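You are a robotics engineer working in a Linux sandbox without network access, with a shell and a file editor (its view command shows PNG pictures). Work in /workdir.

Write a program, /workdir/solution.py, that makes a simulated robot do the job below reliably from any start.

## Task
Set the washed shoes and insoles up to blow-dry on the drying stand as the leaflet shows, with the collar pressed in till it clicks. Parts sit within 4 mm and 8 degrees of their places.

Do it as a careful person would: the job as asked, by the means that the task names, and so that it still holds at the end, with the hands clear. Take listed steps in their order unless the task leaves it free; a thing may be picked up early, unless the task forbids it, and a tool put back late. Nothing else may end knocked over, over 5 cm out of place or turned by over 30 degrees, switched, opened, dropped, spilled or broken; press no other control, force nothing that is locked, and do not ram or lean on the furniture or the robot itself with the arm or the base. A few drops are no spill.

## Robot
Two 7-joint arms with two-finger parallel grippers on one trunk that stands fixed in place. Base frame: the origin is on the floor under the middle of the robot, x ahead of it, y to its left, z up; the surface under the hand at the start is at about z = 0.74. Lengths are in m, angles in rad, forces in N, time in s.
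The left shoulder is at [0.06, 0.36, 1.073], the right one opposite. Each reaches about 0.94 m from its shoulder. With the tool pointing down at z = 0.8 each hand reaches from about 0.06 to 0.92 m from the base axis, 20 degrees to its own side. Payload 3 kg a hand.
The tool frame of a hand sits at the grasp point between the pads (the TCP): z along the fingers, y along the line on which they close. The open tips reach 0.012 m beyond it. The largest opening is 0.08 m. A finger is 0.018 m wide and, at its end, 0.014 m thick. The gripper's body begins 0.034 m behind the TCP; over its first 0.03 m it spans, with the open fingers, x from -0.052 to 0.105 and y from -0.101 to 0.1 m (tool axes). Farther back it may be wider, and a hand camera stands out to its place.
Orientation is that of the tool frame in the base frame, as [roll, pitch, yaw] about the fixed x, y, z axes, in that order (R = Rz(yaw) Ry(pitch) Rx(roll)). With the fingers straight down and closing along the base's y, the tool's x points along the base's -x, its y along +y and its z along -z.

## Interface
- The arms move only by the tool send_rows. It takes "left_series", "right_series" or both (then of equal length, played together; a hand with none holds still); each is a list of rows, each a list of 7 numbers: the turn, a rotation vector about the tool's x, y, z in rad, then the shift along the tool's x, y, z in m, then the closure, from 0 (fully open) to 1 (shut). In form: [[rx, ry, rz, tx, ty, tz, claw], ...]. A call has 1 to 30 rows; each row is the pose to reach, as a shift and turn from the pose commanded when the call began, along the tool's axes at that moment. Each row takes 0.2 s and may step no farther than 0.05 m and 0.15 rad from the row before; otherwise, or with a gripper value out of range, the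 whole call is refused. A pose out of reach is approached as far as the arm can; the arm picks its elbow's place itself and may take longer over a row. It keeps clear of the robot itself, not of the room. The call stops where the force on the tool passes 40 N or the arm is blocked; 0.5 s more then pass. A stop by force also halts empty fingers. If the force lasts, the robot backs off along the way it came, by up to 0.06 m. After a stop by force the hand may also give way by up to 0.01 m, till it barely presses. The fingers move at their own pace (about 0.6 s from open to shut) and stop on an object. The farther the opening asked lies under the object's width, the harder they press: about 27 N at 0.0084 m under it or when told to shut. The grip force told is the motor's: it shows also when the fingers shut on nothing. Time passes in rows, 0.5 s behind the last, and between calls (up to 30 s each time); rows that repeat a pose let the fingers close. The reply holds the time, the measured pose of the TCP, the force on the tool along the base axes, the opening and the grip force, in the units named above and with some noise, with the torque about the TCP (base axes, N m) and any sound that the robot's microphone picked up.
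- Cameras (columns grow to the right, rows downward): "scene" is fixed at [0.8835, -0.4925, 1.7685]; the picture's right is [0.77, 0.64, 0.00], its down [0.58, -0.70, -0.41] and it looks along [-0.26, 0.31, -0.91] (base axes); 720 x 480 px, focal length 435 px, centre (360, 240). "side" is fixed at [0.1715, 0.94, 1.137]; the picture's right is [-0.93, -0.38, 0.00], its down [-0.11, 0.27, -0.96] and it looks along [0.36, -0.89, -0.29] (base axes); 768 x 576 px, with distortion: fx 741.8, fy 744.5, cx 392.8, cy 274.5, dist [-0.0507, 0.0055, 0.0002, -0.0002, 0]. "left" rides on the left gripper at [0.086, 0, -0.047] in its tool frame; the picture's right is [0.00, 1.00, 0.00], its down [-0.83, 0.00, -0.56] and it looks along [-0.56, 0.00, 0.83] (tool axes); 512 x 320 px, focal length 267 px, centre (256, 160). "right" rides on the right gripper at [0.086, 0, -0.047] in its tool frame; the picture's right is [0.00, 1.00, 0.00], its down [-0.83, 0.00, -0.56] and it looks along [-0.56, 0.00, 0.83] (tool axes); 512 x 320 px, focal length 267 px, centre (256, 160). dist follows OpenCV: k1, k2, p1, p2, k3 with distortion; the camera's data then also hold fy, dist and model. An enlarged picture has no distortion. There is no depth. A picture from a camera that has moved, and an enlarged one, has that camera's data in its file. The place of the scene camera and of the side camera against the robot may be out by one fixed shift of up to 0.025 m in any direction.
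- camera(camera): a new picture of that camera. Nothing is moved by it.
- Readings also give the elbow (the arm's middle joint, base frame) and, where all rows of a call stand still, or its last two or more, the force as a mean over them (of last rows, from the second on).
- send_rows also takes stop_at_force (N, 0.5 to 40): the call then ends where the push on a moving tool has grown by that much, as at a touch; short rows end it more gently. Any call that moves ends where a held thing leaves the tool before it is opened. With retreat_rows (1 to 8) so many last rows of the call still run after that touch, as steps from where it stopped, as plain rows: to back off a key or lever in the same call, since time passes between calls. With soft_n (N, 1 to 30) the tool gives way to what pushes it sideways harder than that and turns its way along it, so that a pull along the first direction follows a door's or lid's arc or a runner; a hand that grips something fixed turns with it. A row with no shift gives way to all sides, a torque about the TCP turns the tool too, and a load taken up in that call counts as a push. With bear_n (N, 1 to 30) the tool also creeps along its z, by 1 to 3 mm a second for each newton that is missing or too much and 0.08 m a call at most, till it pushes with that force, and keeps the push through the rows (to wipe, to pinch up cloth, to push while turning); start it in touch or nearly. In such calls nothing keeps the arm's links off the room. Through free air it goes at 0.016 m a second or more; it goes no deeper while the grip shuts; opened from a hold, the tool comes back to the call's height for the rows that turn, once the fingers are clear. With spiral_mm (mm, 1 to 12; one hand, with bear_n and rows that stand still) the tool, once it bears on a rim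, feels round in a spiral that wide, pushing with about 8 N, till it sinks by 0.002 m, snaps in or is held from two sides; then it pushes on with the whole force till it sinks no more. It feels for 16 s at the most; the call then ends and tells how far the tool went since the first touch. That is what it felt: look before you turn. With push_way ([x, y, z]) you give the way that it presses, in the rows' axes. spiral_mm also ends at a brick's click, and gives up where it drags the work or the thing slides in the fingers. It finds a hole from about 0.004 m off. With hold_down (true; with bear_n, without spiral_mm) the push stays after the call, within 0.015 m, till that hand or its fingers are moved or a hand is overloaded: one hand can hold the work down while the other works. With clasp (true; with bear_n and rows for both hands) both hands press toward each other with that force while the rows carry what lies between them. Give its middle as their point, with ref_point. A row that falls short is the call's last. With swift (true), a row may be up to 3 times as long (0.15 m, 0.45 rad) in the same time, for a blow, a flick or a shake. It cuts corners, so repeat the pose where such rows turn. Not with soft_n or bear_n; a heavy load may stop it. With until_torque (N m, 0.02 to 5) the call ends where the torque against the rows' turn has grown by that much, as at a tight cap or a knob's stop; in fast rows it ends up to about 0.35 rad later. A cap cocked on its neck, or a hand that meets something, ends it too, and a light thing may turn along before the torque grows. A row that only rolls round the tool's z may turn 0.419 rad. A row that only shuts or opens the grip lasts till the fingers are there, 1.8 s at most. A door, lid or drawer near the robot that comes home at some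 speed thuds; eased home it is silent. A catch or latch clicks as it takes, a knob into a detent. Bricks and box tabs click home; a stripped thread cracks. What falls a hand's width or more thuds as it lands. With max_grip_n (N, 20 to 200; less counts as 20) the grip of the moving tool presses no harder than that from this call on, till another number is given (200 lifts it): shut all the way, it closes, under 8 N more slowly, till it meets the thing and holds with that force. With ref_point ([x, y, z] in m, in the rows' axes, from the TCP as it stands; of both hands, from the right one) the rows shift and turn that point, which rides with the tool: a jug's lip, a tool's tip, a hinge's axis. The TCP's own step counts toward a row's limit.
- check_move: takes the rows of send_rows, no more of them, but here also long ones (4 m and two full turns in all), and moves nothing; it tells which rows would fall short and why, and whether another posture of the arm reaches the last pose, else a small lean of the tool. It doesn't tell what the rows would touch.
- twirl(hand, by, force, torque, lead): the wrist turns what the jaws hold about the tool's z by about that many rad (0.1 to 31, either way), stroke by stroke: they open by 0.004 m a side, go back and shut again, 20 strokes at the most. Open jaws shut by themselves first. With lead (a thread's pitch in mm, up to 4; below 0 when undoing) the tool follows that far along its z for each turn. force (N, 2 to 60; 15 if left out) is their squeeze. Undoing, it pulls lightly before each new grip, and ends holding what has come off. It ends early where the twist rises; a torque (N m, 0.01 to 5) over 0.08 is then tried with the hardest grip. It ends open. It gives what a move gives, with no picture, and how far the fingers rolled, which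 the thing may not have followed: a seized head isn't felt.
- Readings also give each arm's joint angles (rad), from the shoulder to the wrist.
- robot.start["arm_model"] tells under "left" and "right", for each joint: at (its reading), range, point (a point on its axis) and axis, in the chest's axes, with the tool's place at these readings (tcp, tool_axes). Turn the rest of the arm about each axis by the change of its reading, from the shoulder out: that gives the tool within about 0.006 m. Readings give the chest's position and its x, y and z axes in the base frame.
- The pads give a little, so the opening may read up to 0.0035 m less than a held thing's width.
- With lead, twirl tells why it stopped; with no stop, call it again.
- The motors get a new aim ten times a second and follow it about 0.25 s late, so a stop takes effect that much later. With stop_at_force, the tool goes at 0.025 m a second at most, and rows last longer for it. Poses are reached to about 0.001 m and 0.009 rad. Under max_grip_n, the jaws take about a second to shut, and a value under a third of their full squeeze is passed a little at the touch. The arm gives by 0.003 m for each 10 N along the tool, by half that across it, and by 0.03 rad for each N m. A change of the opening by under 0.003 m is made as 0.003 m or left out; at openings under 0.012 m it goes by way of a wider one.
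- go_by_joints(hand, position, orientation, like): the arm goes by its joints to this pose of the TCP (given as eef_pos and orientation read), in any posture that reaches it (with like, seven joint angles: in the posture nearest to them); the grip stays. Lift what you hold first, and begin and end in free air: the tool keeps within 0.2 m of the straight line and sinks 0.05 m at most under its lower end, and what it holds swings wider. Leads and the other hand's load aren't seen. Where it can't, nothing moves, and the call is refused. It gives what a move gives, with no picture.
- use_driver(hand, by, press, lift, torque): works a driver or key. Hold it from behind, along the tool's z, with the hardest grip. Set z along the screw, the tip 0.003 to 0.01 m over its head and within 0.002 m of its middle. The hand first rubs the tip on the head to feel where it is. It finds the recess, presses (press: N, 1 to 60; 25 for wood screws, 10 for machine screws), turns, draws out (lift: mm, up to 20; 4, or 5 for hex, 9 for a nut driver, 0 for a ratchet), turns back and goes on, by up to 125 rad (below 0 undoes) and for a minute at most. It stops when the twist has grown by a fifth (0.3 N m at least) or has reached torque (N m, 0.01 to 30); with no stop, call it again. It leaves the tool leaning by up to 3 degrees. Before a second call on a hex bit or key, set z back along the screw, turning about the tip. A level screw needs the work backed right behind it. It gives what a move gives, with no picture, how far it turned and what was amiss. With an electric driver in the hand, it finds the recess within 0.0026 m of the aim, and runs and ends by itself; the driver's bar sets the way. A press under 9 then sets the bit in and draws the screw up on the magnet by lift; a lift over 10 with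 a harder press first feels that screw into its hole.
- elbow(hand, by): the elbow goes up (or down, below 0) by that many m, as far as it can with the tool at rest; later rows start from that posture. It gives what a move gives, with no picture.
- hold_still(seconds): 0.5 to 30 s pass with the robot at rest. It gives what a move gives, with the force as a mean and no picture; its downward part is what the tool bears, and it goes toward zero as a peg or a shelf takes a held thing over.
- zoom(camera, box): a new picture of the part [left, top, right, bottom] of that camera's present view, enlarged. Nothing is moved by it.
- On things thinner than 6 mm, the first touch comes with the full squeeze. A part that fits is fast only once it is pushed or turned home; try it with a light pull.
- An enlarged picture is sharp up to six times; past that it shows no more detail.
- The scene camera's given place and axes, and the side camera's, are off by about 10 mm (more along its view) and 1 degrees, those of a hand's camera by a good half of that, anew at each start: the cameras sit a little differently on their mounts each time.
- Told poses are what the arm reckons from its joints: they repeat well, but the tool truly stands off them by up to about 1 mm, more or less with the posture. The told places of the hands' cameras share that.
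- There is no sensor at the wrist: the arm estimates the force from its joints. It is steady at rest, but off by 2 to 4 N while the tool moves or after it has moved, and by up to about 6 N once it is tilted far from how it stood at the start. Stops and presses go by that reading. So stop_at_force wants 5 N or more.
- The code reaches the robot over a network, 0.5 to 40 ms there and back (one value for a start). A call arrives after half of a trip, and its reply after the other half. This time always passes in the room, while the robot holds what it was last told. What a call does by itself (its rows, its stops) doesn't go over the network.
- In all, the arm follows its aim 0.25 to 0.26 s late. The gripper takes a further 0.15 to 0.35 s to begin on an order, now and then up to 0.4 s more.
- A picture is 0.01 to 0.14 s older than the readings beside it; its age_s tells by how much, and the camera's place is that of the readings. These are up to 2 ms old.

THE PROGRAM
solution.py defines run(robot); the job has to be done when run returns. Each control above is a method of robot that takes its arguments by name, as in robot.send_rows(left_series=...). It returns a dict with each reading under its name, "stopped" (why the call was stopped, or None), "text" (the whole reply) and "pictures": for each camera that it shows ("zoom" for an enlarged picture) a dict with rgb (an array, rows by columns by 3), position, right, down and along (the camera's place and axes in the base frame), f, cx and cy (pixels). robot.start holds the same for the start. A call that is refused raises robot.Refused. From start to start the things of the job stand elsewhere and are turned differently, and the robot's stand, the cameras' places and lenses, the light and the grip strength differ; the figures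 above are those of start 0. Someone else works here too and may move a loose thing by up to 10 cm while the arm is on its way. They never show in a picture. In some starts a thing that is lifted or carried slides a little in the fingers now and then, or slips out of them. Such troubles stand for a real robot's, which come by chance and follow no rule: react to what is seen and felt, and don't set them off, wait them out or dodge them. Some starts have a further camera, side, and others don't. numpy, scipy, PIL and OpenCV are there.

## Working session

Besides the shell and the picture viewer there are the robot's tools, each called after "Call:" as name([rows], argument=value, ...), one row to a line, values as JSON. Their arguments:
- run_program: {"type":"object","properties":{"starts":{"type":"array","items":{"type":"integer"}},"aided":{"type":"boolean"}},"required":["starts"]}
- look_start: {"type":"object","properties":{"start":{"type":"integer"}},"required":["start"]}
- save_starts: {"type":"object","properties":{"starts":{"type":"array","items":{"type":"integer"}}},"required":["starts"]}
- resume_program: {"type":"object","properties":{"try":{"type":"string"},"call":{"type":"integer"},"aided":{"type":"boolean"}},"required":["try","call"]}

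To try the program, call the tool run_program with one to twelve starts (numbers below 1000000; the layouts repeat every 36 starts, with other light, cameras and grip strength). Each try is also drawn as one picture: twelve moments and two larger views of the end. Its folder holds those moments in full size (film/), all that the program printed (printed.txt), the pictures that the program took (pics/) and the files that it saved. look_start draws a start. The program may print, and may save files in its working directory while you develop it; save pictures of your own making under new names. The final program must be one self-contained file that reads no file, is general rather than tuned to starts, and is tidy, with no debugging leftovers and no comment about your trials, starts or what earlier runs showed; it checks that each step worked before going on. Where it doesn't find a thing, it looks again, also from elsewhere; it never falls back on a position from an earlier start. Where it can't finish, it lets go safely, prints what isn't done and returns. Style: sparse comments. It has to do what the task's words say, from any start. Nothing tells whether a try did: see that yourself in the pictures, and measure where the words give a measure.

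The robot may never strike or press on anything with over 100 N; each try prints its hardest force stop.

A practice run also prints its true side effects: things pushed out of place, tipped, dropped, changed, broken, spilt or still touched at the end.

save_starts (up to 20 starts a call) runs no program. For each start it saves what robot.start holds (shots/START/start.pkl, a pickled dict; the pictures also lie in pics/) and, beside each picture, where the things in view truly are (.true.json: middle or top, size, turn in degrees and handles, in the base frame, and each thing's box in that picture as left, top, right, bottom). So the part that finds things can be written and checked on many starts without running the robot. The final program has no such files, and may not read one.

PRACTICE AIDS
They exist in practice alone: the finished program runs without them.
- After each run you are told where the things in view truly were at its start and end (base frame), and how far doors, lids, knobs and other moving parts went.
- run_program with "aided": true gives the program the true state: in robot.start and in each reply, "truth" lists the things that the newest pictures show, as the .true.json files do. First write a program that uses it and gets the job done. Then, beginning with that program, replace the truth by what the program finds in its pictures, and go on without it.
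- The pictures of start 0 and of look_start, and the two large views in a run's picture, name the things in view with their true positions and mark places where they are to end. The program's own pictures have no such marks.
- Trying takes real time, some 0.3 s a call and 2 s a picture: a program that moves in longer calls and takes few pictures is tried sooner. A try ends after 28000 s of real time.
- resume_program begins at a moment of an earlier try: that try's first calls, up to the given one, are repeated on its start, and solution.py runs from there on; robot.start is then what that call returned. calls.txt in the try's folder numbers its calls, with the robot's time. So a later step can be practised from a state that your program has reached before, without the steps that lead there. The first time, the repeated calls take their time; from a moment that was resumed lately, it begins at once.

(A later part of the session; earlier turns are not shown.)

View /workdir/tmp/a.png

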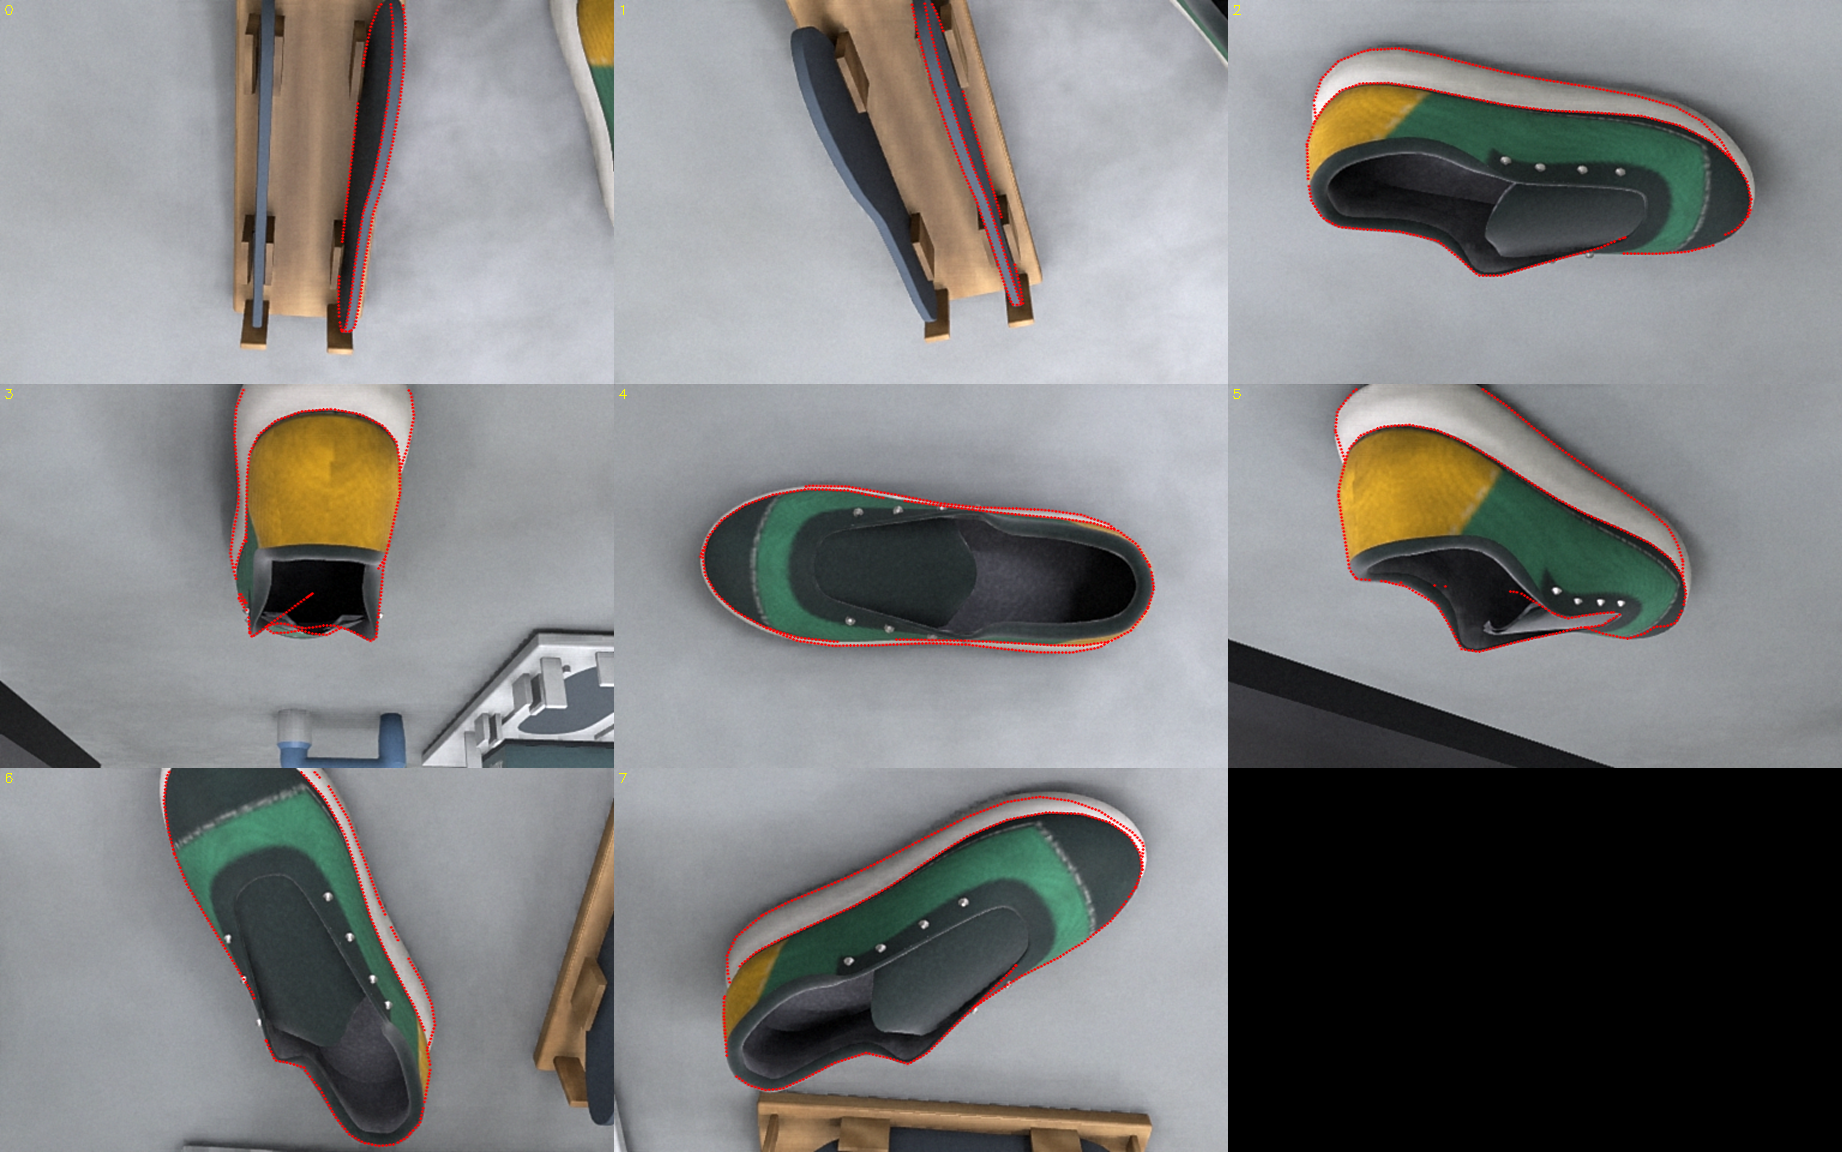

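```bash
cd /workdir; ls; wc -l src/*; cat build.sh; cat src/a_geometry.py
```

```text
base.py
build.sh
exp1.py
pics
runs
shots
solution.py
src
start0
tmp
tools
  257 src/a_geometry.py
  177 src/b_arm.py
  111 src/c_vision.py
   73 src/d_things.py
  169 src/e_plan.py
  184 src/f_job.py
   87 src/z_dev.py
 1058 total
#!/bin/bash
cd /workdir
if [ "$1" = final ]; then cat src/[a-y]_*.py > solution.py; else cat src/[a-z]_*.py > solution.py; fi
python3 -c "import solution"
"""Sets the washed shoes and insoles up to blow-dry on the drying stand.

Lengths are in mm and heights count from the table top. Poses are 4 x 4 matrices.
"""
import itertools

import cv2
import numpy as np
from scipy.interpolate import CubicSpline
from scipy.spatial import cKDTree
from scipy.spatial.transform import Rotation

TABLE = np.array([0, 0, 740.0])
UP = np.array([0, 0, 1.0])
DOWN = np.diag([-1.0, 1, -1, 1])


class Mishap(Exception):
    """A step did not go as planned."""


# ---------------------------------------------------------------- poses

def pose(rotation, position):
    T = np.eye(4)
    T[:3, :3], T[:3, 3] = rotation, position
    return T


def shift(x=0, y=0, z=0):
    return pose(np.eye(3), (x, y, z))


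def turn(x=0, y=0, z=0):
    return pose(Rotation.from_euler('xyz', (x, y, z), degrees=True).as_matrix(), 0)


def twist(six):
    return pose(Rotation.from_rotvec(six[3:]).as_matrix(), six[:3])


def untwist(T):
    return np.r_[T[:3, 3], Rotation.from_matrix(T[:3, :3]).as_rotvec()]


inv = np.linalg.inv


def apply(T, points):
    return np.asarray(points) @ T[:3, :3].T + T[:3, 3]


def length(v):
    return np.sqrt(dot(v, v))


def dot(a, b):
    return np.einsum('...i,...i', a, b)


def unit(v):
    return v / (length(v)[..., None] + 1e-12)


def wrap(angle):
    return (angle + np.pi) % (2 * np.pi) - np.pi


def apart(A, B):
    """Distance (mm) and angle (degrees) between two poses."""
    six = untwist(inv(A) @ B)
    return length(six[:3]), np.degrees(length(six[3:]))


def between(A, B, mm, degrees):
    """Poses from A (left out) straight to B, in steps no larger than those given."""
    six = untwist(inv(A) @ B)
    steps = max(1, int(np.ceil(max(np.divide(apart(A, B), (mm, degrees))))))
    return [A @ twist(six * (k + 1) / steps) for k in range(steps)]


# ---------------------------------------------------------------- shapes

class Mesh:
    """Quads lofted through rings of points; each quad has a colour letter."""

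    def __init__(self, *lofts, crease=0.5):
        vertices, quads, colours, edges = [], [], [], []
        for rings, letters in lofts:
            rings = np.asarray(rings, float)
            m, n = rings.shape[:2]
            v = sum(map(len, vertices)) + np.arange(m * n).reshape(m, n)
            w = np.roll(v, -1, 1)
            q = sum(map(len, quads)) + np.arange((m - 1) * n).reshape(m - 1, n)
            beside = np.vstack([q[0], q, q[-1]])
            vertices.append(rings.reshape(-1, 3))
            quads.append(np.stack([v[:-1], w[:-1], w[1:], v[1:]], -1).reshape(-1, 4))
            colours.append(np.broadcast_to(np.array(list(letters))[:, None], q.shape).ravel())
            edges.append(np.stack([v, w, beside[:-1], beside[1:]], -1).reshape(-1, 4))
            edges.append(np.stack([v[:-1], v[1:], np.roll(q, 1, 1), q], -1).reshape(-1, 4))
        self.vertices, quads, edges = np.vstack(vertices), np.vstack(quads), np.vstack(edges)
        self.colours = np.concatenate(colours)
        corners = self.vertices[quads]
        across = np.cross(corners[:, 2] - corners[:, 0], corners[:, 3] - corners[:, 1])
        self.middles, self.normals = corners.mean(1), unit(across)
        self.edges = edges[length(self.vertices[edges[:, 0]] - self.vertices[edges[:, 1]]) > 1e-3]
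        a, b = self.edges[:, 2:].T
        self.sharp = (a == b) | (self.colours[a] != self.colours[b])
        self.sharp |= dot(self.normals[a], self.normals[b]) < crease
        triangles = np.vstack([corners[:, :3], corners[:, [0, 2, 3]]])
        areas = length(np.cross(triangles[:, 1] - triangles[:, 0], triangles[:, 2] - triangles[:, 0])) / 2
        self.triangles = triangles[areas > 1e-4]
        self.area = areas.sum()
        low, high = self.vertices.min(0), self.vertices.max(0)
        self.centre, self.radius = (low + high) / 2, length(high - low) / 2

        random = np.random.default_rng(0)
        pick = random.choice(len(areas), int(self.area / 5), p=areas / self.area)
        self.spots = np.einsum('ni,nij->nj', random.dirichlet([1, 1, 1], len(pick)), triangles[pick])
        self.spot_quads = pick % len(quads)
        ends = self.vertices[self.edges[self.sharp, :2]]
        rims = [np.linspace(a, b, int(length(b - a) / 3) + 2) for a, b in ends]
        points = np.vstack([*rims, self.spots])
        self.cloud = points[np.unique(points // 3.5, axis=0, return_index=True)[1]]

    def hides(self, eye, points):
        """Which of the points lie behind this mesh as seen from the eye."""
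        P = self.triangles - eye
        A = np.cross(P[:, [1, 2, 0]], P[:, [2, 0, 1]])
        volume = dot(A[:, 0], P[:, 0])
        facing = volume < -1e-5
        A = (A[facing] / volume[facing, None, None]).astype(np.float32)
        rays = (points - eye).astype(np.float32)
        a, b, c = (A[:, k] @ rays.T for k in range(3))
        return ((np.minimum(np.minimum(a, b), c) > 0) & (a + b + c > 1 + 1.2 / length(rays))).any(0)


def lathe(profile, letters, x=0, y=0, sides=24):
    a = np.arange(sides) * 2 * np.pi / sides
    ring = np.c_[np.cos(a), np.sin(a), 0 * a] * 2 / (1 + np.cos(np.pi / sides))
    return [r * ring + (x, y, z) for r, z in profile], letters


def prism(outline, heights, letters):
    outline = np.asarray(outline, float)
    middle = 0 * outline + outline.mean(0)
    rings = [(middle, heights[0]), *[(outline, z) for z in heights], (middle, heights[-1])]
    return [np.c_[ring, np.full(len(ring), z)] for ring, z in rings], letters


def block(x, y, half_x, half_y, heights, letters):
    return prism(np.array([[-1, -1], [1, -1], [1, 1], [-1, 1]]) * (half_x, half_y) + (x, y), heights, letters)


def moved(loft, T):
    return apply(T, loft[0]), loft[1]


def mirrored(half, count=32):
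    """A smooth closed curve through the points of its half at y >= 0."""
    half = np.array(half, float)
    ring = np.vstack([half, half[-2::-1] * (1, -1, 1)])
    return CubicSpline(np.linspace(0, 1, len(ring)), ring, bc_type='periodic')(np.arange(count) / count)


def slot(y, clips, posts, letter):
    walls = [block(x, y + side * 4.9, 12, 1.6, (10, 30.3), letter) for x in clips for side in (-1, 1)]
    return walls + [block(x, y, 1.6, 6, (10, 39.7), letter) for x in posts]


def stand_mesh():
    a = np.arange(9) * np.pi / 8
    widths = (0, 19.1, 28, 28.8, 30.7, 36.3, 32.2, 18.6, 0)
    sole = mirrored(np.c_[0 * a, widths, 0 * a], 48)
    sole[:, 0] = 93.75 * np.cos(np.arange(48) * np.pi / 24)
    parts = [block(0, 0, 170, 115, (0, 10.3), 'w'), block(108, 0, 60, 70, (10, 16, 40), 'kktt'),
             lathe([(23, 40.05), (0, 40.05)], 'k', 132.2), block(-164, 0, 1.5, 80.5, (10, 32), 'w')]
    parts += [block(-55.4, y, 84.9, 1.7, (10, 15), 'w') for y in (-88, 0, 88)]
    for side in (-1, 1):
        parts.append(lathe([(10.25, 40.05), (0, 40.05)], 'k', 68, side * 44))
        parts.append(([k * sole + (-62.25, side * 44.3, 10.6) for k in (1, 0)], 'f'))
        parts += slot(side * 102.5, (-15.3, -110.6), (30.9, -151.8), 'w')
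    return Mesh(*parts)


def shoe_mesh():
    rings = [mirrored(np.transpose(ring)) for ring in (
        ((89.9, 83.2, 64.2, 34.9, 5.1, -35.1, -63.2, -82.1, -89),
         (0, 18.3, 28.5, 28.9, 29.3, 31.3, 27.4, 14.1, 0), (1.1, 0, 0, 0, 0, 0, 1, 5, 7.5)),
        ((93.3, 85.6, 65.2, 35, 4.8, -35.4, -64.4, -84.4, -92.6),
         (0, 20.3, 29.6, 30, 29.8, 34, 28.8, 14.6, 0), (6.2, 6, 5.6, 7.1, 7.6, 8.7, 9.8, 14.7, 17.9)),
        ((87.8, 81.1, 64, 35.4, 2.3, -34, -64.6, -84.2, -90.1),
         (0, 16.3, 24.3, 25, 25.9, 31.5, 27.5, 15.2, 0), (21.3, 21.6, 22.1, 20.7, 18.5, 16.4, 16.8, 20.4, 23)),
        ((88.4, 82.2, 64.2, 38.6, 11.5, -30, -58.6, -79.7, -83.3),
         (0, 16.8, 23.9, 25.1, 25.8, 28.8, 27.1, 13.2, 0), (37.3, 34.3, 34.9, 33.8, 35.8, 29.5, 24.9, 28.7, 25.2)),
        ((82.1, 76.1, 62.9, 39.4, 16.3, -4.7, -32, -45.8, -49.8),
         (0, 12.6, 19.9, 22.1, 23.2, 21.2, 17.7, 9.9, 0), (60.4, 61.8, 53, 48.5, 58.9, 50.5, 37, 34.8, 33.7)),
        ((79.7, 73.9, 62.4, 34, 16.8, -3.4, -29.8, -38, -41.9),
         (0, 11.5, 18.9, 18.6, 22.4, 19.6, 14.7, 8.4, 0), (65, 64.5, 56.8, 55.1, 65.7, 57.7, 44.1, 40.1, 40.4)))]
    mesh = Mesh(([np.zeros((32, 3)), *rings, np.tile((10, 0, 48), (32, 1))], 'wwwgggg'), crease=-2)
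    ring, x = np.arange(len(mesh.colours)) // 32, mesh.middles[:, 0]
    mesh.colours[(ring >= 3) & (x > 62)] = 'y'
    mesh.colours[(ring >= 3) & (x < -68) | (ring >= 5)] = 'k'
    return mesh


def insole_mesh():
    outline = [(-79.2, 8.8), (-68.7, 1.2), (-55, 0), (30, 0), (44.9, 2.3), (59.3, 10), (70.9, 21), (78.6, 32.7),
               (83, 42), (78.3, 53.2), (68.2, 59.6), (56, 61.6), (39.9, 59.8), (22, 54.9), (-1.8, 43.4),
               (-28, 40.7), (-52, 40.7), (-68.2, 37.4), (-80.5, 27.3), (-82.6, 17)]
    return Mesh(moved(prism(outline, (-2, 2), 'n'), turn(x=90)))


def joiner_mesh():
    return Mesh(lathe([(0, 0), (9, 0), (10, 1), (10, 24), (14.5, 24), (14.5, 38), (10, 38), (10, 61), (9.2, 62),
                       (7.7, 62), (0, 62)], 'wwwwwwwwwk'))


def spout_mesh():
    arc = np.linspace(0, np.pi / 2, 6)
    way = [(37.5, 26, 0, 11), *[(28.1 + 9.4 * np.cos(a), 36.6 + 9.4 * np.sin(a), a, 11) for a in arc],
           *[(-31.2 - 9.4 * np.sin(a), 36.6 + 9.4 * np.cos(a), a + np.pi / 2, 11) for a in arc],
           (-40.6, 19, np.pi, 11), (-40.6, 0, np.pi, 8.4), (-40.6, 0, np.pi, 0)]
    tube = [apply(shift(x, 0, z) @ turn(y=-np.degrees(a)), lathe([(r, 0)], '', sides=20)[0][0]) for x, z, a, r in way]
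    return Mesh(lathe([(0, 0), (14, 0), (14, 26), (0, 26)], 'w', 37.5), (tube, 'b'))


def cartridge_mesh():
    holes = [lathe([(2.35, 6.05), (0, 6.05)], 'k', 16.6 * np.cos(a), 16.6 * np.sin(a), 8)
             for a in np.arange(12) * np.pi / 6]
    return Mesh(lathe([(0, 0), (22.1, 0), (22.1, 6), (0, 6)], 'l'), block(0, 0, 9.8, 2.9, (6, 22), 'l'), *holes)


def collar_mesh():
    return Mesh(lathe([(16, 0), (22.4, 0), (22.4, 8), (28, 8), (28, 40), (20.3, 40), (20.3, 12), (16, 12), (16, 0)],
                      'o'))


def dryer_mesh():
    barrel = lathe([(0, 0), (20, 0), (20, 30), (20.6, 30.5), (25.6, 62), (27.8, 90), (28.2, 111.8), (26, 126),
                    (19.4, 135.5), (10, 138.1), (0, 139.3)], 'mmmwwwpppp')
    handle = lathe([(13.45, 20), (13.45, 63.5), (17.25, 63.5), (17.25, 101), (13.45, 101), (13.45, 112.7),
                    (0, 112.7)], 'pcccpp', sides=16)
    return Mesh(barrel, moved(handle, shift(z=92.35) @ turn(y=86.25)), block(43, 0, 7, 4, (108, 112), 'w'))


def rack_mesh():
    return Mesh(block(0, 0, 100, 32, (0, 9.7), 'd'),
                *[part for y in (-20, 20) for part in slot(y, (-50.2, 45.2), (-91.4, 91.4), 'd')])


def holder_mesh():
    return Mesh(block(0, 0, 45, 45, (0, 36), 'd'), lathe([(20.6, 36.05), (0, 36.05)], 'h'))


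def leaflet_mesh():
    return Mesh(moved(block(0, 150, 210, 150, (-1, 0), 'c'), shift(0, -95.5, 2) @ turn(x=61.3)))
```

```bash
cd /workdir; cat src/b_arm.py src/c_vision.py
```

```text
# ---------------------------------------------------------------- arms

SHOULDER = {'left': np.array([60, 360, 333.0]), 'right': np.array([60, -360, 333.0])}
CAMERA = pose(np.transpose([[0, 1, 0], [-0.8271, 0, -0.5621], [-0.5621, 0, 0.8271]]), (86, 0, -47))
WIDE = 80


def posture(side, T):
    """Joint angles with the elbow up for tool poses T, with the wrist, the elbow and the wrist's distance."""
    x, z = T[..., :3, 0], T[..., :3, 2]
    wrist = hub = T[..., :3, 3] - 207 * z
    for _ in range(6):
        line = wrist - SHOULDER[side]
        way, span = unit(line), np.clip(length(line), 200, 719.3)
        left = unit(np.cross(UP, way))
        above = np.cross(way, left)
        dip = np.arccos((span ** 2 + 392.8 ** 2 - 326.6 ** 2) / (2 * span * 392.8)) + 0.2116
        forearm = way * np.cos(dip)[..., None] - above * np.sin(dip)[..., None]
        bend = np.cross(forearm, z)
        bent_back = (dot(bend, left) < 0) & (dot(forearm, z) > 0.88)
        hinge = bend * np.where(bent_back, -1, 1)[..., None] + 0.15 * left
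        hinge = unit(hinge - z * dot(hinge, z)[..., None])
        out = np.cross(z, hinge)
        wrist = hub - 88 * out
    rise = np.arccos((span ** 2 + 326.6 ** 2 - 392.8 ** 2) / (2 * span * 326.6))
    elbow = SHOULDER[side] + 326.6 * (way * np.cos(rise)[..., None] + above * np.sin(rise)[..., None])
    sign = 1 if side == 'right' else -1
    joints = np.stack([sign * np.arctan2(way[..., 1], way[..., 0]), np.arccos(way[..., 2]) - rise - 0.2554, 0 * dip,
                       dip + rise + 0.2554, sign * np.arctan2(dot(hinge, np.cross(forearm, left)), dot(hinge, left)),
                       np.arctan2(dot(forearm, out), dot(forearm, z)),
                       wrap(sign * np.arctan2(dot(x, hinge), -dot(x, out)) + 0.785) - 0.785], -1)
    return joints, wrist, elbow, length(wrist - SHOULDER[side])


def strain(side, T):
    """How awkward the tool poses are for the arm: 0 is easy, inf is out of reach."""
    joints, _, _, span = posture(side, T)
    roll, bend, spin = abs(joints[..., 4]), joints[..., 5], abs(joints[..., 6] + 0.785)
    cost = (np.maximum(span - 690, 0) / 14) ** 2 + (np.maximum(spin - 2.2, 0) / 0.3) ** 2 + 0.1 * spin + 0.5 * roll ** 2
    fine = (span < 715) & (span > 270) & (spin < 2.7) & (roll < 2.1) & (bend > -0.35) & (bend < 2.8)
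    return np.where(fine, cost, np.inf)


def swing_and_yaw(T):
    axis = np.cross(-UP, T[:3, 2])
    swing = unit(axis) * np.arctan2(length(axis), -T[2, 2])
    flat = twist(np.r_[0, 0, 0, -swing]) @ T @ DOWN
    return swing, np.arctan2(flat[1, 0], flat[0, 0])


def sweep(side, A, B):
    """Poses from A to B that turn the hand the way round that its last joint allows."""
    (swing_a, yaw_a), (swing_b, yaw_b) = swing_and_yaw(A), swing_and_yaw(B)
    short = wrap(yaw_b - yaw_a)
    for by in (short, short - np.copysign(2 * np.pi, short)):
        steps = int(max(length(B[:3, 3] - A[:3, 3]) / 35, (abs(by) + length(swing_b - swing_a)) / 0.125)) + 1
        poses = np.array([twist(np.r_[A[:3, 3] + t * (B[:3, 3] - A[:3, 3]), swing_a + t * (swing_b - swing_a)])
                          @ turn(z=np.degrees(yaw_a + t * by)) @ DOWN for t in np.linspace(0, 1, steps + 1)])
        if abs(np.diff(posture(side, poses)[0][:, 6])).max() < 1:
            break
    return list(poses[1:])


def hand_boxes(opening):
    """The hand as boxes (low and high corner) in the tool frame; the fingers come first."""
    g = opening / 2
    finger = [((-9, g, -7), (9, g + 13.5, 12)), ((-10, g + 2, -17), (10, g + 19, -7)),
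              ((-10.5, g + 3, -34), (10.5, g + 26, -17))]
    other = [((a[0], -b[1], a[2]), (b[0], -a[1], b[2])) for a, b in finger]
    return np.array([*finger, *other, ((-20, -101, -55), (20, 101, -34)), ((-32, -103, -100), (32, 103, -55)),
                     ((-53, -19, -82), (-20, 19, -43)), ((20, -24, -100), (112, 24, -35)),
                     ((-55, -55, -290), (55, 55, -100))], float)


def hand_corners(opening):
    boxes = hand_boxes(opening)
    return np.vstack([boxes[:, pick, (0, 1, 2)] for pick in itertools.product((0, 1), repeat=3)])


def hand_gap(points, opening, skip_fingers=False):
    """The least distance, up to 30 mm, from the hand to points given in the tool frame."""
    points = points[(points[:, 2] < 42) & (points[:, 2] > -320) & (abs(points[:, 1]) < 133)
                    & (abs(points[:, 0] - 28) < 114)]
    gap = 30.0
    for low, high in hand_boxes(opening)[6 * skip_fingers:]:
        outside = np.maximum(low - points, points - high)
        outside = outside[outside.max(1) < gap]
        if len(outside):
            gap = min(gap, (length(np.maximum(outside, 0)) + np.minimum(outside.max(1), 0)).min())
    return gap


class Arm:
    def __init__(self, robot, side):
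        self.robot, self.side = robot, side
        self.mount = np.eye(4)
        self.held = self.grip = None
        self.read(robot.start)
        self.opening = self.gap

    def read(self, reply):
        side = self.side
        self.T = pose(Rotation.from_euler('xyz', reply[side + '_orientation']).as_matrix(),
                      1000 * np.array(reply[side + '_eef_pos']) - TABLE)
        self.gap = 1000 * reply[side + '_finger_gap']
        self.force = np.array(reply[side + '_contact_force'])
        self.joints = np.array(reply[side + '_joint angles'])
        if self.held:
            self.held.T = self.T @ inv(self.grip)
        return reply

    def play(self, poses, **options):
        """Runs through the poses; returns the last reply."""
        for start in range(0, len(poses), 30):
            steps = [untwist(inv(self.T) @ T) for T in poses[start:start + 30]]
            if start:
                steps[0] *= min(1, 45 / length(steps[0][:3] + 1e-9), 0.14 / length(steps[0][3:] + 1e-9))
            rows = [[*map(float, six[3:]), *map(float, six[:3] / 1000), 1 - self.opening / WIDE] for six in steps]
            reply = self.read(self.robot.send_rows(**{self.side + '_series': rows}, **options))
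            if reply['stopped']:
                break
        return reply

    def follow(self, poses, **options):
        """Runs through the poses and raises Mishap if that is cut short."""
        stopped = self.play(poses, **options)['stopped']
        if stopped or apart(self.T, poses[-1])[0] > 15:
            raise Mishap(f'the {self.side} arm did not get there: {stopped or "out of reach"}')

    def line(self, T, step=20, **options):
        self.follow(between(self.T, T, step, 6), **options)

    def settle(self, T):
        for _ in range(3):
            distance, angle = apart(self.T, T)
            if distance < 0.3 and angle < 0.2:
                break
            self.follow(between(self.T, T, 10, 3) + [T])

    def feel(self, T, force):
        """Moves slowly towards T and tells whether it met something on the way."""
        return bool(self.play(between(self.T, T, 4, 3), stop_at_force=force)['stopped'])

    def open(self, opening):
        self.opening = float(np.clip(opening, 0, WIDE))
        self.play([self.T] * 3)

    def holding(self):
        return self.gap > 1.2

    def unwind(self):
        """Brings the elbow back up if it has drifted."""
        joints, _, elbow, _ = posture(self.side, self.T)
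        if abs(self.joints[2]) > 0.9 and np.isfinite(strain(self.side, self.T)):
            try:
                self.read(self.robot.go_by_joints(
                    hand=self.side, position=((self.T[:3, 3] + TABLE) / 1000).tolist(), like=joints.tolist(),
                    orientation=Rotation.from_matrix(self.T[:3, :3]).as_euler('xyz').tolist()))
            except self.robot.Refused:
                pass

    def picture(self, thing=None):
        """A picture of the hand's camera, enlarged to the thing if one is given."""
        if thing is not None:
            points = apply(inv(self.T @ CAMERA @ self.mount) @ thing.T, thing.mesh.vertices)
            depth = np.maximum(points[:, 2:], 20)
            pixels = np.clip(points[:, :2] / depth * 266.7, (-256, -160), (256, 160))
            low, high = pixels.min(0), pixels.max(0)
            half = max(((high - low) / 2 + 15 * 266.7 / depth.mean()) / (1.6, 1)) * np.array([1.6, 1])
            if half[1] < 130:
                half = np.maximum(half, (64, 40))
                middle = np.clip((low + high) / 2 + (256, 160), half, (512, 320) - half)
                reply = self.robot.zoom(camera=self.side, box=np.r_[middle - half, middle + half].tolist())
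                return View(self, reply['pictures']['zoom'])
        return View(self, self.robot.camera(camera=self.side)['pictures'][self.side])


# ---------------------------------------------------------------- seeing

FINGER = Mesh(([[(x * wide, y, z) for x, y in ((-1, near), (1, near), (1, far), (-1, far))]
                for z, wide, near, far in ((-34, 11, 1, 28), (-22, 11, 1, 26), (-7, 10, -0.6, 16), (13, 10, -0.6, 15),
                                           (13, 0, 7, 7))], 'k'))
ON_TABLE = np.array([30, 30, 1e-3, 1e-5, 1e-5, 0.5])
LOOSE = np.array([10, 10, 10, 0.2, 0.2, 0.2])


class View:
    def __init__(self, arm, picture):
        self.arm, self.rgb = arm, picture['rgb']
        axes = np.stack([picture['right'], picture['down'], picture['along']], 1)
        self.told = pose(Rotation.from_matrix(axes).as_matrix(), 1000 * np.array(picture['position']) - TABLE)
        self.f, self.centre = picture['f'], np.array([picture['cx'], picture['cy']])
        self.size = np.array(self.rgb.shape[1::-1])
        self.smooth = cv2.GaussianBlur(np.sqrt(self.rgb.astype(np.float32) + 6), (0, 0), 0.8)
        self.fingers = [(FINGER, arm.T @ turn(z=z) @ shift(y=arm.gap / 2)) for z in (0, 180)]

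    @property
    def T(self):
        return self.told @ self.arm.mount

    def project(self, points):
        """Pixels of the points, and whether each is in the picture."""
        local = apply(inv(self.T), points)
        pixels = local[..., :2] / np.maximum(local[..., 2:], 1) * self.f + self.centre
        return pixels, (local[..., 2] > 20) & (pixels > 2).all(-1) & (pixels < self.size - 2).all(-1)

    def sees(self, points, things):
        """Which points are in the picture and hidden neither by the things nor by the fingers."""
        seen = self.project(points)[1]
        eye = self.T[:3, 3]
        for mesh, T in self.fingers + [(thing.mesh, thing.T) for thing in things]:
            near = seen & (length(np.cross(unit(points - eye), apply(T, mesh.centre) - eye)) < mesh.radius)
            if near.any():
                back = inv(T)
                seen[near] = ~mesh.hides(apply(back, eye), apply(back, points[near]))
        return seen

    def outline(self, thing, others):
        """Visible points on the thing's edges, and the directions across these edges in the picture."""
        mesh = thing.mesh
        facing = dot(apply(inv(thing.T), self.T[:3, 3]) - mesh.middles, mesh.normals) > 0
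        a, b = facing[mesh.edges[:, 2:].T]
        ends = apply(thing.T, mesh.vertices)[mesh.edges[(a != b) | (a & mesh.sharp), :2]]
        ends = ends[(apply(inv(self.T), ends)[..., 2] > 10).all(1)]
        if not len(ends):
            return np.zeros((0, 3)), np.zeros((0, 2))
        along = np.diff(self.project(ends)[0], axis=1)[:, 0]
        sizes = length(along) + 1e-6
        total = np.cumsum(sizes)
        marks = np.arange(0, total[-1], max(3, total[-1] / 1200))
        k = np.searchsorted(total, marks)
        points = ends[k, 1] + (ends[k, 0] - ends[k, 1]) * ((total[k] - marks) / sizes[k])[:, None]
        seen = self.sees(points, [thing, *others])
        return points[seen], unit(along[k[seen], ::-1] * (1, -1))

    def edge_offsets(self, pixels, across, reach):
        """How far the nearest edge lies across each pixel, and how distinct it is (0 to 1)."""
        steps = np.arange(-np.ceil(reach) - 2, np.ceil(reach) + 2.1, 0.5)
        grid = (pixels[:, None] + across[:, None] * steps[:, None] - 0.5).astype(np.float32)
        profile = cv2.remap(self.smooth, grid[..., 0], grid[..., 1], cv2.INTER_LINEAR, borderMode=cv2.BORDER_REPLICATE)
        slope = length(profile[:, 2:] - profile[:, :-2])
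        before, here, after, steps = slope[:, :-2], slope[:, 1:-1], slope[:, 2:], steps[2:-2]
        merit = np.sqrt(here) * (here >= after) * (here > before) * np.exp(-0.5 * (steps / (0.6 * reach)) ** 2)
        best = np.arange(len(pixels)), merit.argmax(1)
        before, here, after = before[best], here[best], after[best]
        offsets = steps[best[1]] + 0.5 * np.clip(0.5 * (before - after) / (before - 2 * here + after - 1e-6), -1, 1)
        return offsets, np.minimum(here / 0.8, 1) * (merit[best] > 0) * (here > 0.2)


def fit(thing, views, others, reaches, spread, frame=None, calibrate=False):
    """Moves the thing's model onto the edges in the views and returns the share of its outline that is found.

    spread tells how far it may shift and turn along the axes of frame; reaches are the search widths in mm.
    With calibrate, the mounts of the cameras are corrected as well.
    """
    frame = shift(*thing.T[:3, 3]) if frame is None else frame
    arms = list({view.arm.side: view.arm for view in views}.values()) if calibrate else []
    stiffness = np.r_[spread, [3, 3, 3, 0.015, 0.015, 0.015] * len(arms)] ** -2.0
    total, found = np.zeros(len(stiffness)), 0
    for reach in reaches:
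        normal, pull, hits, count = np.diag(stiffness), -stiffness * total, 0, 0
        for view in views:
            points, across = view.outline(thing, others)
            if len(points) < 8:
                continue
            local = apply(inv(view.T), points)
            scale = view.f / np.median(local[:, 2])
            width = max(reach * scale, 2)
            offsets, weights = view.edge_offsets(view.project(points)[0], across, width)
            hits += ((abs(offsets) < max(1.2, 0.8 * scale)) * np.minimum(2 * weights, 1)).sum()
            count += len(points)
            gain = np.c_[across, -dot(across, local[:, :2]) / local[:, 2]] * view.f / local[:, 2:]
            framed = gain @ view.T[:3, :3].T @ frame[:3, :3]
            rows = np.hstack([framed, np.cross(apply(inv(frame), points), framed),
                              *[-np.c_[gain, np.cross(local, gain)] * (arm is view.arm) for arm in arms]])
            weights = weights / (1 + (offsets / (0.4 * width)) ** 2) / (0.25 + (0.3 * scale) ** 2)
            weights *= min(0.3, 60 / len(points))
            normal += rows.T * weights @ rows
            pull += rows.T * weights @ offsets
        step = np.linalg.solve(normal, pull)
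        total += step
        thing.T = frame @ twist(step[:6]) @ inv(frame) @ thing.T
        for arm, six in zip(arms, step[6:].reshape(-1, 6)):
            arm.mount = arm.mount @ twist(six)
        found = hits / max(count, 20)
    return found
```

```bash
cd /workdir; cat src/d_things.py src/e_plan.py
```

```text
# ---------------------------------------------------------------- the things and how to hold them

class Grasp:
    def __init__(self, T, width, play, cost):
        self.T, self.width, self.cost = T, width, cost
        self.opening = min(width + 2 * play, WIDE)


def grasps(point, width, play, pitches=(0,), rolls=(0,), yaws=(0,), frame=np.eye(4), cost=0, per=15):
    """Grasps from above in the frame, closing along its y, with the camera on either side."""
    return [Grasp(shift(*point) @ frame @ turn(z=yaw) @ turn(x=roll) @ turn(y=pitch) @ DOWN @ turn(z=flip), width, play,
                  cost + (pitch / per) ** 2 + (roll / per) ** 2)
            for yaw, roll, pitch, flip in itertools.product(yaws, rolls, pitches, (0, 180))]


class Kind:
    def __init__(self, name, mesh, candidates=(), spins=1, rests=(np.eye(4),)):
        self.name, self.mesh, self.rests = name, mesh, rests
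        self.twins = np.array([turn(z=360 * k / spins) for k in range(spins)])
        self.grasps = [g for g in candidates
                       if all(hand_gap(apply(inv(g.T @ shift(z=-back)), mesh.cloud), g.opening) > 1.2
                              for back in (0, 8, 20))]


class Thing:
    def __init__(self, kind, T):
        self.kind, self.mesh, self.T = kind, kind.mesh, T

    @property
    def middle(self):
        return apply(self.T, self.mesh.centre)


def span(limit, step):
    return np.arange(-limit, limit + 1, step)


STAND = Kind('stand', stand_mesh())
LEAFLET = Kind('leaflet', leaflet_mesh())
RACK = Kind('insole rack', rack_mesh())
HOLDER = Kind('dryer holder', holder_mesh())
SHOE = Kind('shoe', shoe_mesh(), grasps((14, 0, 40), 51.5, 10, span(30, 15), span(10, 10)))
INSOLE = Kind('insole', insole_mesh(), [g for x, z in ((10, 39), (-15, 34), (-35, 33))
                                        for g in grasps((x, 0, z), 4, 8, span(30, 15), cost=(x / 20) ** 2)])
JOINER = Kind('joiner', joiner_mesh(), grasps((0, 0, 53), 20, 9, span(45, 15), per=10), spins=24)
SPOUT = Kind('spout', spout_mesh(), grasps((17, 0, 47), 22, 9, span(30, 15), span(30, 10), per=10))
CARTRIDGE = Kind('cartridge', cartridge_mesh(), grasps((0, 0, 22), 5.8, 8, span(20, 10), per=10), spins=2)
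COLLAR = Kind('collar', collar_mesh(), grasps((0, 0, 30), 56, 9, span(45, 15), per=10), spins=24)
DRYER = Kind('dryer', dryer_mesh(),
             grasps((0, 0, 112), 56.4, 10, span(45, 15), span(30, 15), yaws=(-20, 0, 20))
             + [g for side in (-1, 1) for rise in (0, 15, 30)
                for g in grasps((0, side * rise / 3, 62), 51, 9, (side * (90 - rise),), frame=turn(z=90), per=60)],
             rests=(shift(z=19.5) @ turn(84.9, 6.1), shift(z=19.5) @ turn(-84.9, 6.1)))
STAND.mesh.cloud = STAND.mesh.cloud[length(STAND.mesh.cloud - (132.2, 0, 40)) > 22.5]


class Seat:
    """A place for a kind of thing on a base; depth is how far it sinks in and push how hard it is pressed home."""

    def __init__(self, kind, x, y, z, depth=0, push=0):
        self.kind, self.local, self.depth, self.push = kind, shift(x, y, z), depth, push


STEPS = [[Seat(SHOE, -60, y, 10.3) for y in (-44, 44)],
         [Seat(INSOLE, -60.3, y, 10.3, 20) for y in (-102.5, 102.5)],
         [Seat(JOINER, 68, y, 16, 24, 10) for y in (-44, 44)],
         [Seat(SPOUT, 30.5, y, 54, 24, 10) for y in (-44, 44)],
         [Seat(CARTRIDGE, 132.2, 0, 16, 24, 6)],
         [Seat(COLLAR, 132.2, 0, 32, 8, 25)],
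         [Seat(DRYER, 132.2, 0, 44, 28, 8)]]
IN_HOLDER = Seat(DRYER, 0, 0, 7, 29, 8)


# ---------------------------------------------------------------- planning

SIDES = ('left', 'right')
STANDOFF = 85


class Room:
    """What the hand, the wrist and a carried thing have to keep clear of."""

    def __init__(self, things):
        self.parts = [(t.middle, t.mesh.radius, apply(t.T, t.mesh.cloud)) for t in things]
        self.tree = cKDTree(np.vstack([[(0, 0, -1e3)], *[part[2] for part in self.parts]]), balanced_tree=False)
        leaflets = [t.T[:3, 3] for t in things if t.kind is LEAFLET]
        # The leaflet stands at the back of the table, which fills a corner of the room.
        self.back, self.right = leaflets[0][:2] + (115, -625) if leaflets else (1000, -510)
        self.floor = 0 if leaflets else 265

    def to_walls(self, points):
        return min(self.back - points[:, 0].max(), points[:, 1].min() - self.right, points[:, 2].min() - self.floor)

    def to_things(self, points, limit=30):
        return min(limit, self.tree.query(points, distance_upper_bound=limit)[0].min())

    def gap(self, side, T, opening, load=None):
        """The least clearance, up to 30 mm, with the tool at T; load holds points in the tool frame."""
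        _, wrist, elbow, _ = posture(side, T)
        arm = np.linspace(wrist, elbow, 6)
        gap = min(self.to_walls(apply(T, hand_corners(opening))), self.to_walls(arm) - 62, self.to_things(arm, 92) - 62)
        back, middle = inv(T), apply(T, (0, 0, -130))
        for centre, radius, points in self.parts:
            if gap > -5 and length(centre - middle) < radius + 215:
                gap = min(gap, hand_gap(apply(back, points), opening))
        if load is not None:
            points = apply(T, load)
            gap = min(gap, self.to_walls(points), self.to_things(points))
        return gap

    def route(self, arm, goal):
        """The lowest clear way of the hand to the goal."""
        side, start, opening = arm.side, arm.T, max(arm.opening, arm.gap)
        load = apply(inv(arm.grip), arm.held.mesh.cloud[::3]) if arm.held else None
        leave, arrive = (min(15, self.gap(side, T, opening, load)) - 2 for T in (start, goal))

        def raised(T, height, inward):
            back = unit((SHOULDER[side] - T[:3, 3]) * (1, 1, 0))
            return shift(*(inward * back + max(height - T[2, 3], 0) * UP)) @ T

        def shortfall(legs, bound):
            worst = 0
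            for poses, need in legs:
                if not np.isfinite(strain(side, np.array(poses))).all():
                    worst = max(worst, 3)
                if (posture(side, np.array(poses))[3] > 718).any():
                    worst = max(worst, 12)
                for T in poses:
                    if worst >= bound:
                        return worst
                    worst = max(worst, need - self.gap(side, T, opening, load))
            return worst

        ways = []
        if max(np.divide(apart(start, goal), (60, 20))) < 1:
            ways.append([(between(start, goal, 15, 6), min(leave, arrive))])
        low = min(start[2, 3], goal[2, 3])
        for rise, inward in sorted(itertools.product((0, 25, 50, 80, 120, 170, 240), (0, 50, 120)), key=sum):
            a, b = raised(start, low + rise, inward), raised(goal, low + rise, inward)
            ways.append([(between(start, a, 22, 6), leave), (sweep(side, a, b), 22), (between(b, goal, 22, 6), arrive)])
        best, least = None, 18
        for legs in ways:
            missing = shortfall(legs, least)
            if missing < least:
                best, least = [T for poses, _ in legs for T in poses], missing
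            if least <= 0:
                break
        if best is None:
            raise Mishap(f'no clear way for the {side} hand')
        return best

    def toll(self, side, T, opening, closed):
        """The cost of the tight spots when the hand comes to T along its fingers and lifts from there."""
        ways = [(T @ shift(z=-back), opening) for back in (0, 20, 50, STANDOFF)]
        ways += [(shift(z=rise) @ T, closed) for rise in (25, 55)]
        if (posture(side, np.array([way[0] for way in ways]))[3] > 716).any():
            return np.inf
        gap = 30
        for where, width in ways:
            gap = min(gap, self.gap(side, where, width))
            if gap < 1:
                return np.inf
        return (max(11 - gap, 0) / 3) ** 2

    def viewpoint(self, side, target, distance, heading=None):
        """An easy and clear tool pose from which the hand's camera looks at the target."""
        tries = list(itertools.product(range(0, 360, 15), (56, 68, 80), (1, 1.2, 1.5)))
        poses = np.array([turn(y=55.8 - slope, z=yaw) @ DOWN for yaw, slope, _ in tries])
        for T, (_, _, far) in zip(poses, tries):
            T[:3, 3] = target - apply(T @ CAMERA, (0, 0, far * distance))
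        yaws, slopes, fars = np.transpose(tries)
        costs = strain(side, poses) + (80 - slopes) / 24 + 8 * (fars - 1)
        if heading is not None:
            costs += (wrap(np.radians(yaws - heading)) / 0.3) ** 2
        for k in np.argsort(costs):
            if np.isfinite(costs[k]) and self.gap(side, poses[k], WIDE) > 25:
                return costs[k], poses[k]
        return np.inf, None


class Stop:
    """A place where a thing can be taken up or put down, as the poses that it may have there and their costs."""

    def __init__(self, kind, poses, costs=0, seat=None, base=None):
        self.kind, self.seat, self.base = kind, seat, base
        self.poses = (np.array(poses)[:, None] @ kind.twins).reshape(-1, 4, 4)
        self.extra = np.repeat(np.zeros(len(poses)) + costs, len(kind.twins))

    def rate(self, holds):
        tools = self.poses[:, None] @ np.array([g.T for g in holds])
        lowest = (tools[..., 2, :3] @ hand_corners(60).T).min(-1) + tools[..., 2, 3]
        self.costs = np.stack([strain(side, tools) + np.where(lowest < 1, np.inf, self.extra[:, None])
                               for side in SIDES], 1)
        self.checked = {}

    def check(self, room, holds, side, g, taking):
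        """Adds the clearance to the cost of the best pose for this hand and grasp; False if that was done before."""
        k = self.costs[:, side, g].argmin()
        if (k, side, g) in self.checked:
            return False
        grasp = holds[g]
        T, narrow = self.poses[k] @ grasp.T, grasp.width + 7
        toll, opening = room.toll(SIDES[side], T, grasp.opening, grasp.width), grasp.opening
        if toll > 1:
            toll, opening = min((toll, opening), (room.toll(SIDES[side], T, narrow, grasp.width) + 1 + taking, narrow))
        self.costs[k, side, g] += toll
        self.checked[k, side, g] = opening
        return True

    def choice(self, side, g):
        k = self.costs[:, side, g].argmin()
        return self.poses[k], self.checked[k, side, g]


def cheapest(room, holds, stops, penalty):
    """The best chain of up to three carries from the first stop to the second, as its cost and its carries.

    A carry is (from, to, side, grasp). Clearances are worked out only for chains that look best.
    """
    for stop in stops:
        stop.rate(holds)
    least = np.array([stop.costs.min(0).ravel() for stop in stops])
    own = (np.array([g.cost for g in holds]) + np.array(penalty)[:, None]).ravel() + 12
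    legs = np.array([(least + row + own).min(1) for row in least])
    np.fill_diagonal(legs, 0)
    while True:
        totals = legs[0][:, None] + legs + legs[:, 1]
        a, b = np.unravel_index(totals.argmin(), totals.shape)
        if not np.isfinite(totals[a, b]):
            return np.inf, []
        chain = list(dict.fromkeys([0, a, b, 1]))
        carries = [(m, n, *divmod((least[m] + least[n] + own).argmin(), len(holds))) for m, n in zip(chain, chain[1:])]
        for m, side, g in [(m, side, g) for *ends, side, g in carries for m in ends]:
            if stops[m].check(room, holds, side, g, m == 0):
                least[m] = stops[m].costs.min(0).ravel()
                legs[m] = legs[:, m] = (least + least[m] + own).min(1)
                legs[m, m] = 0
                break
        else:
            return totals[a, b], [(stops[m], stops[n], side, g) for m, n, side, g in carries]
```

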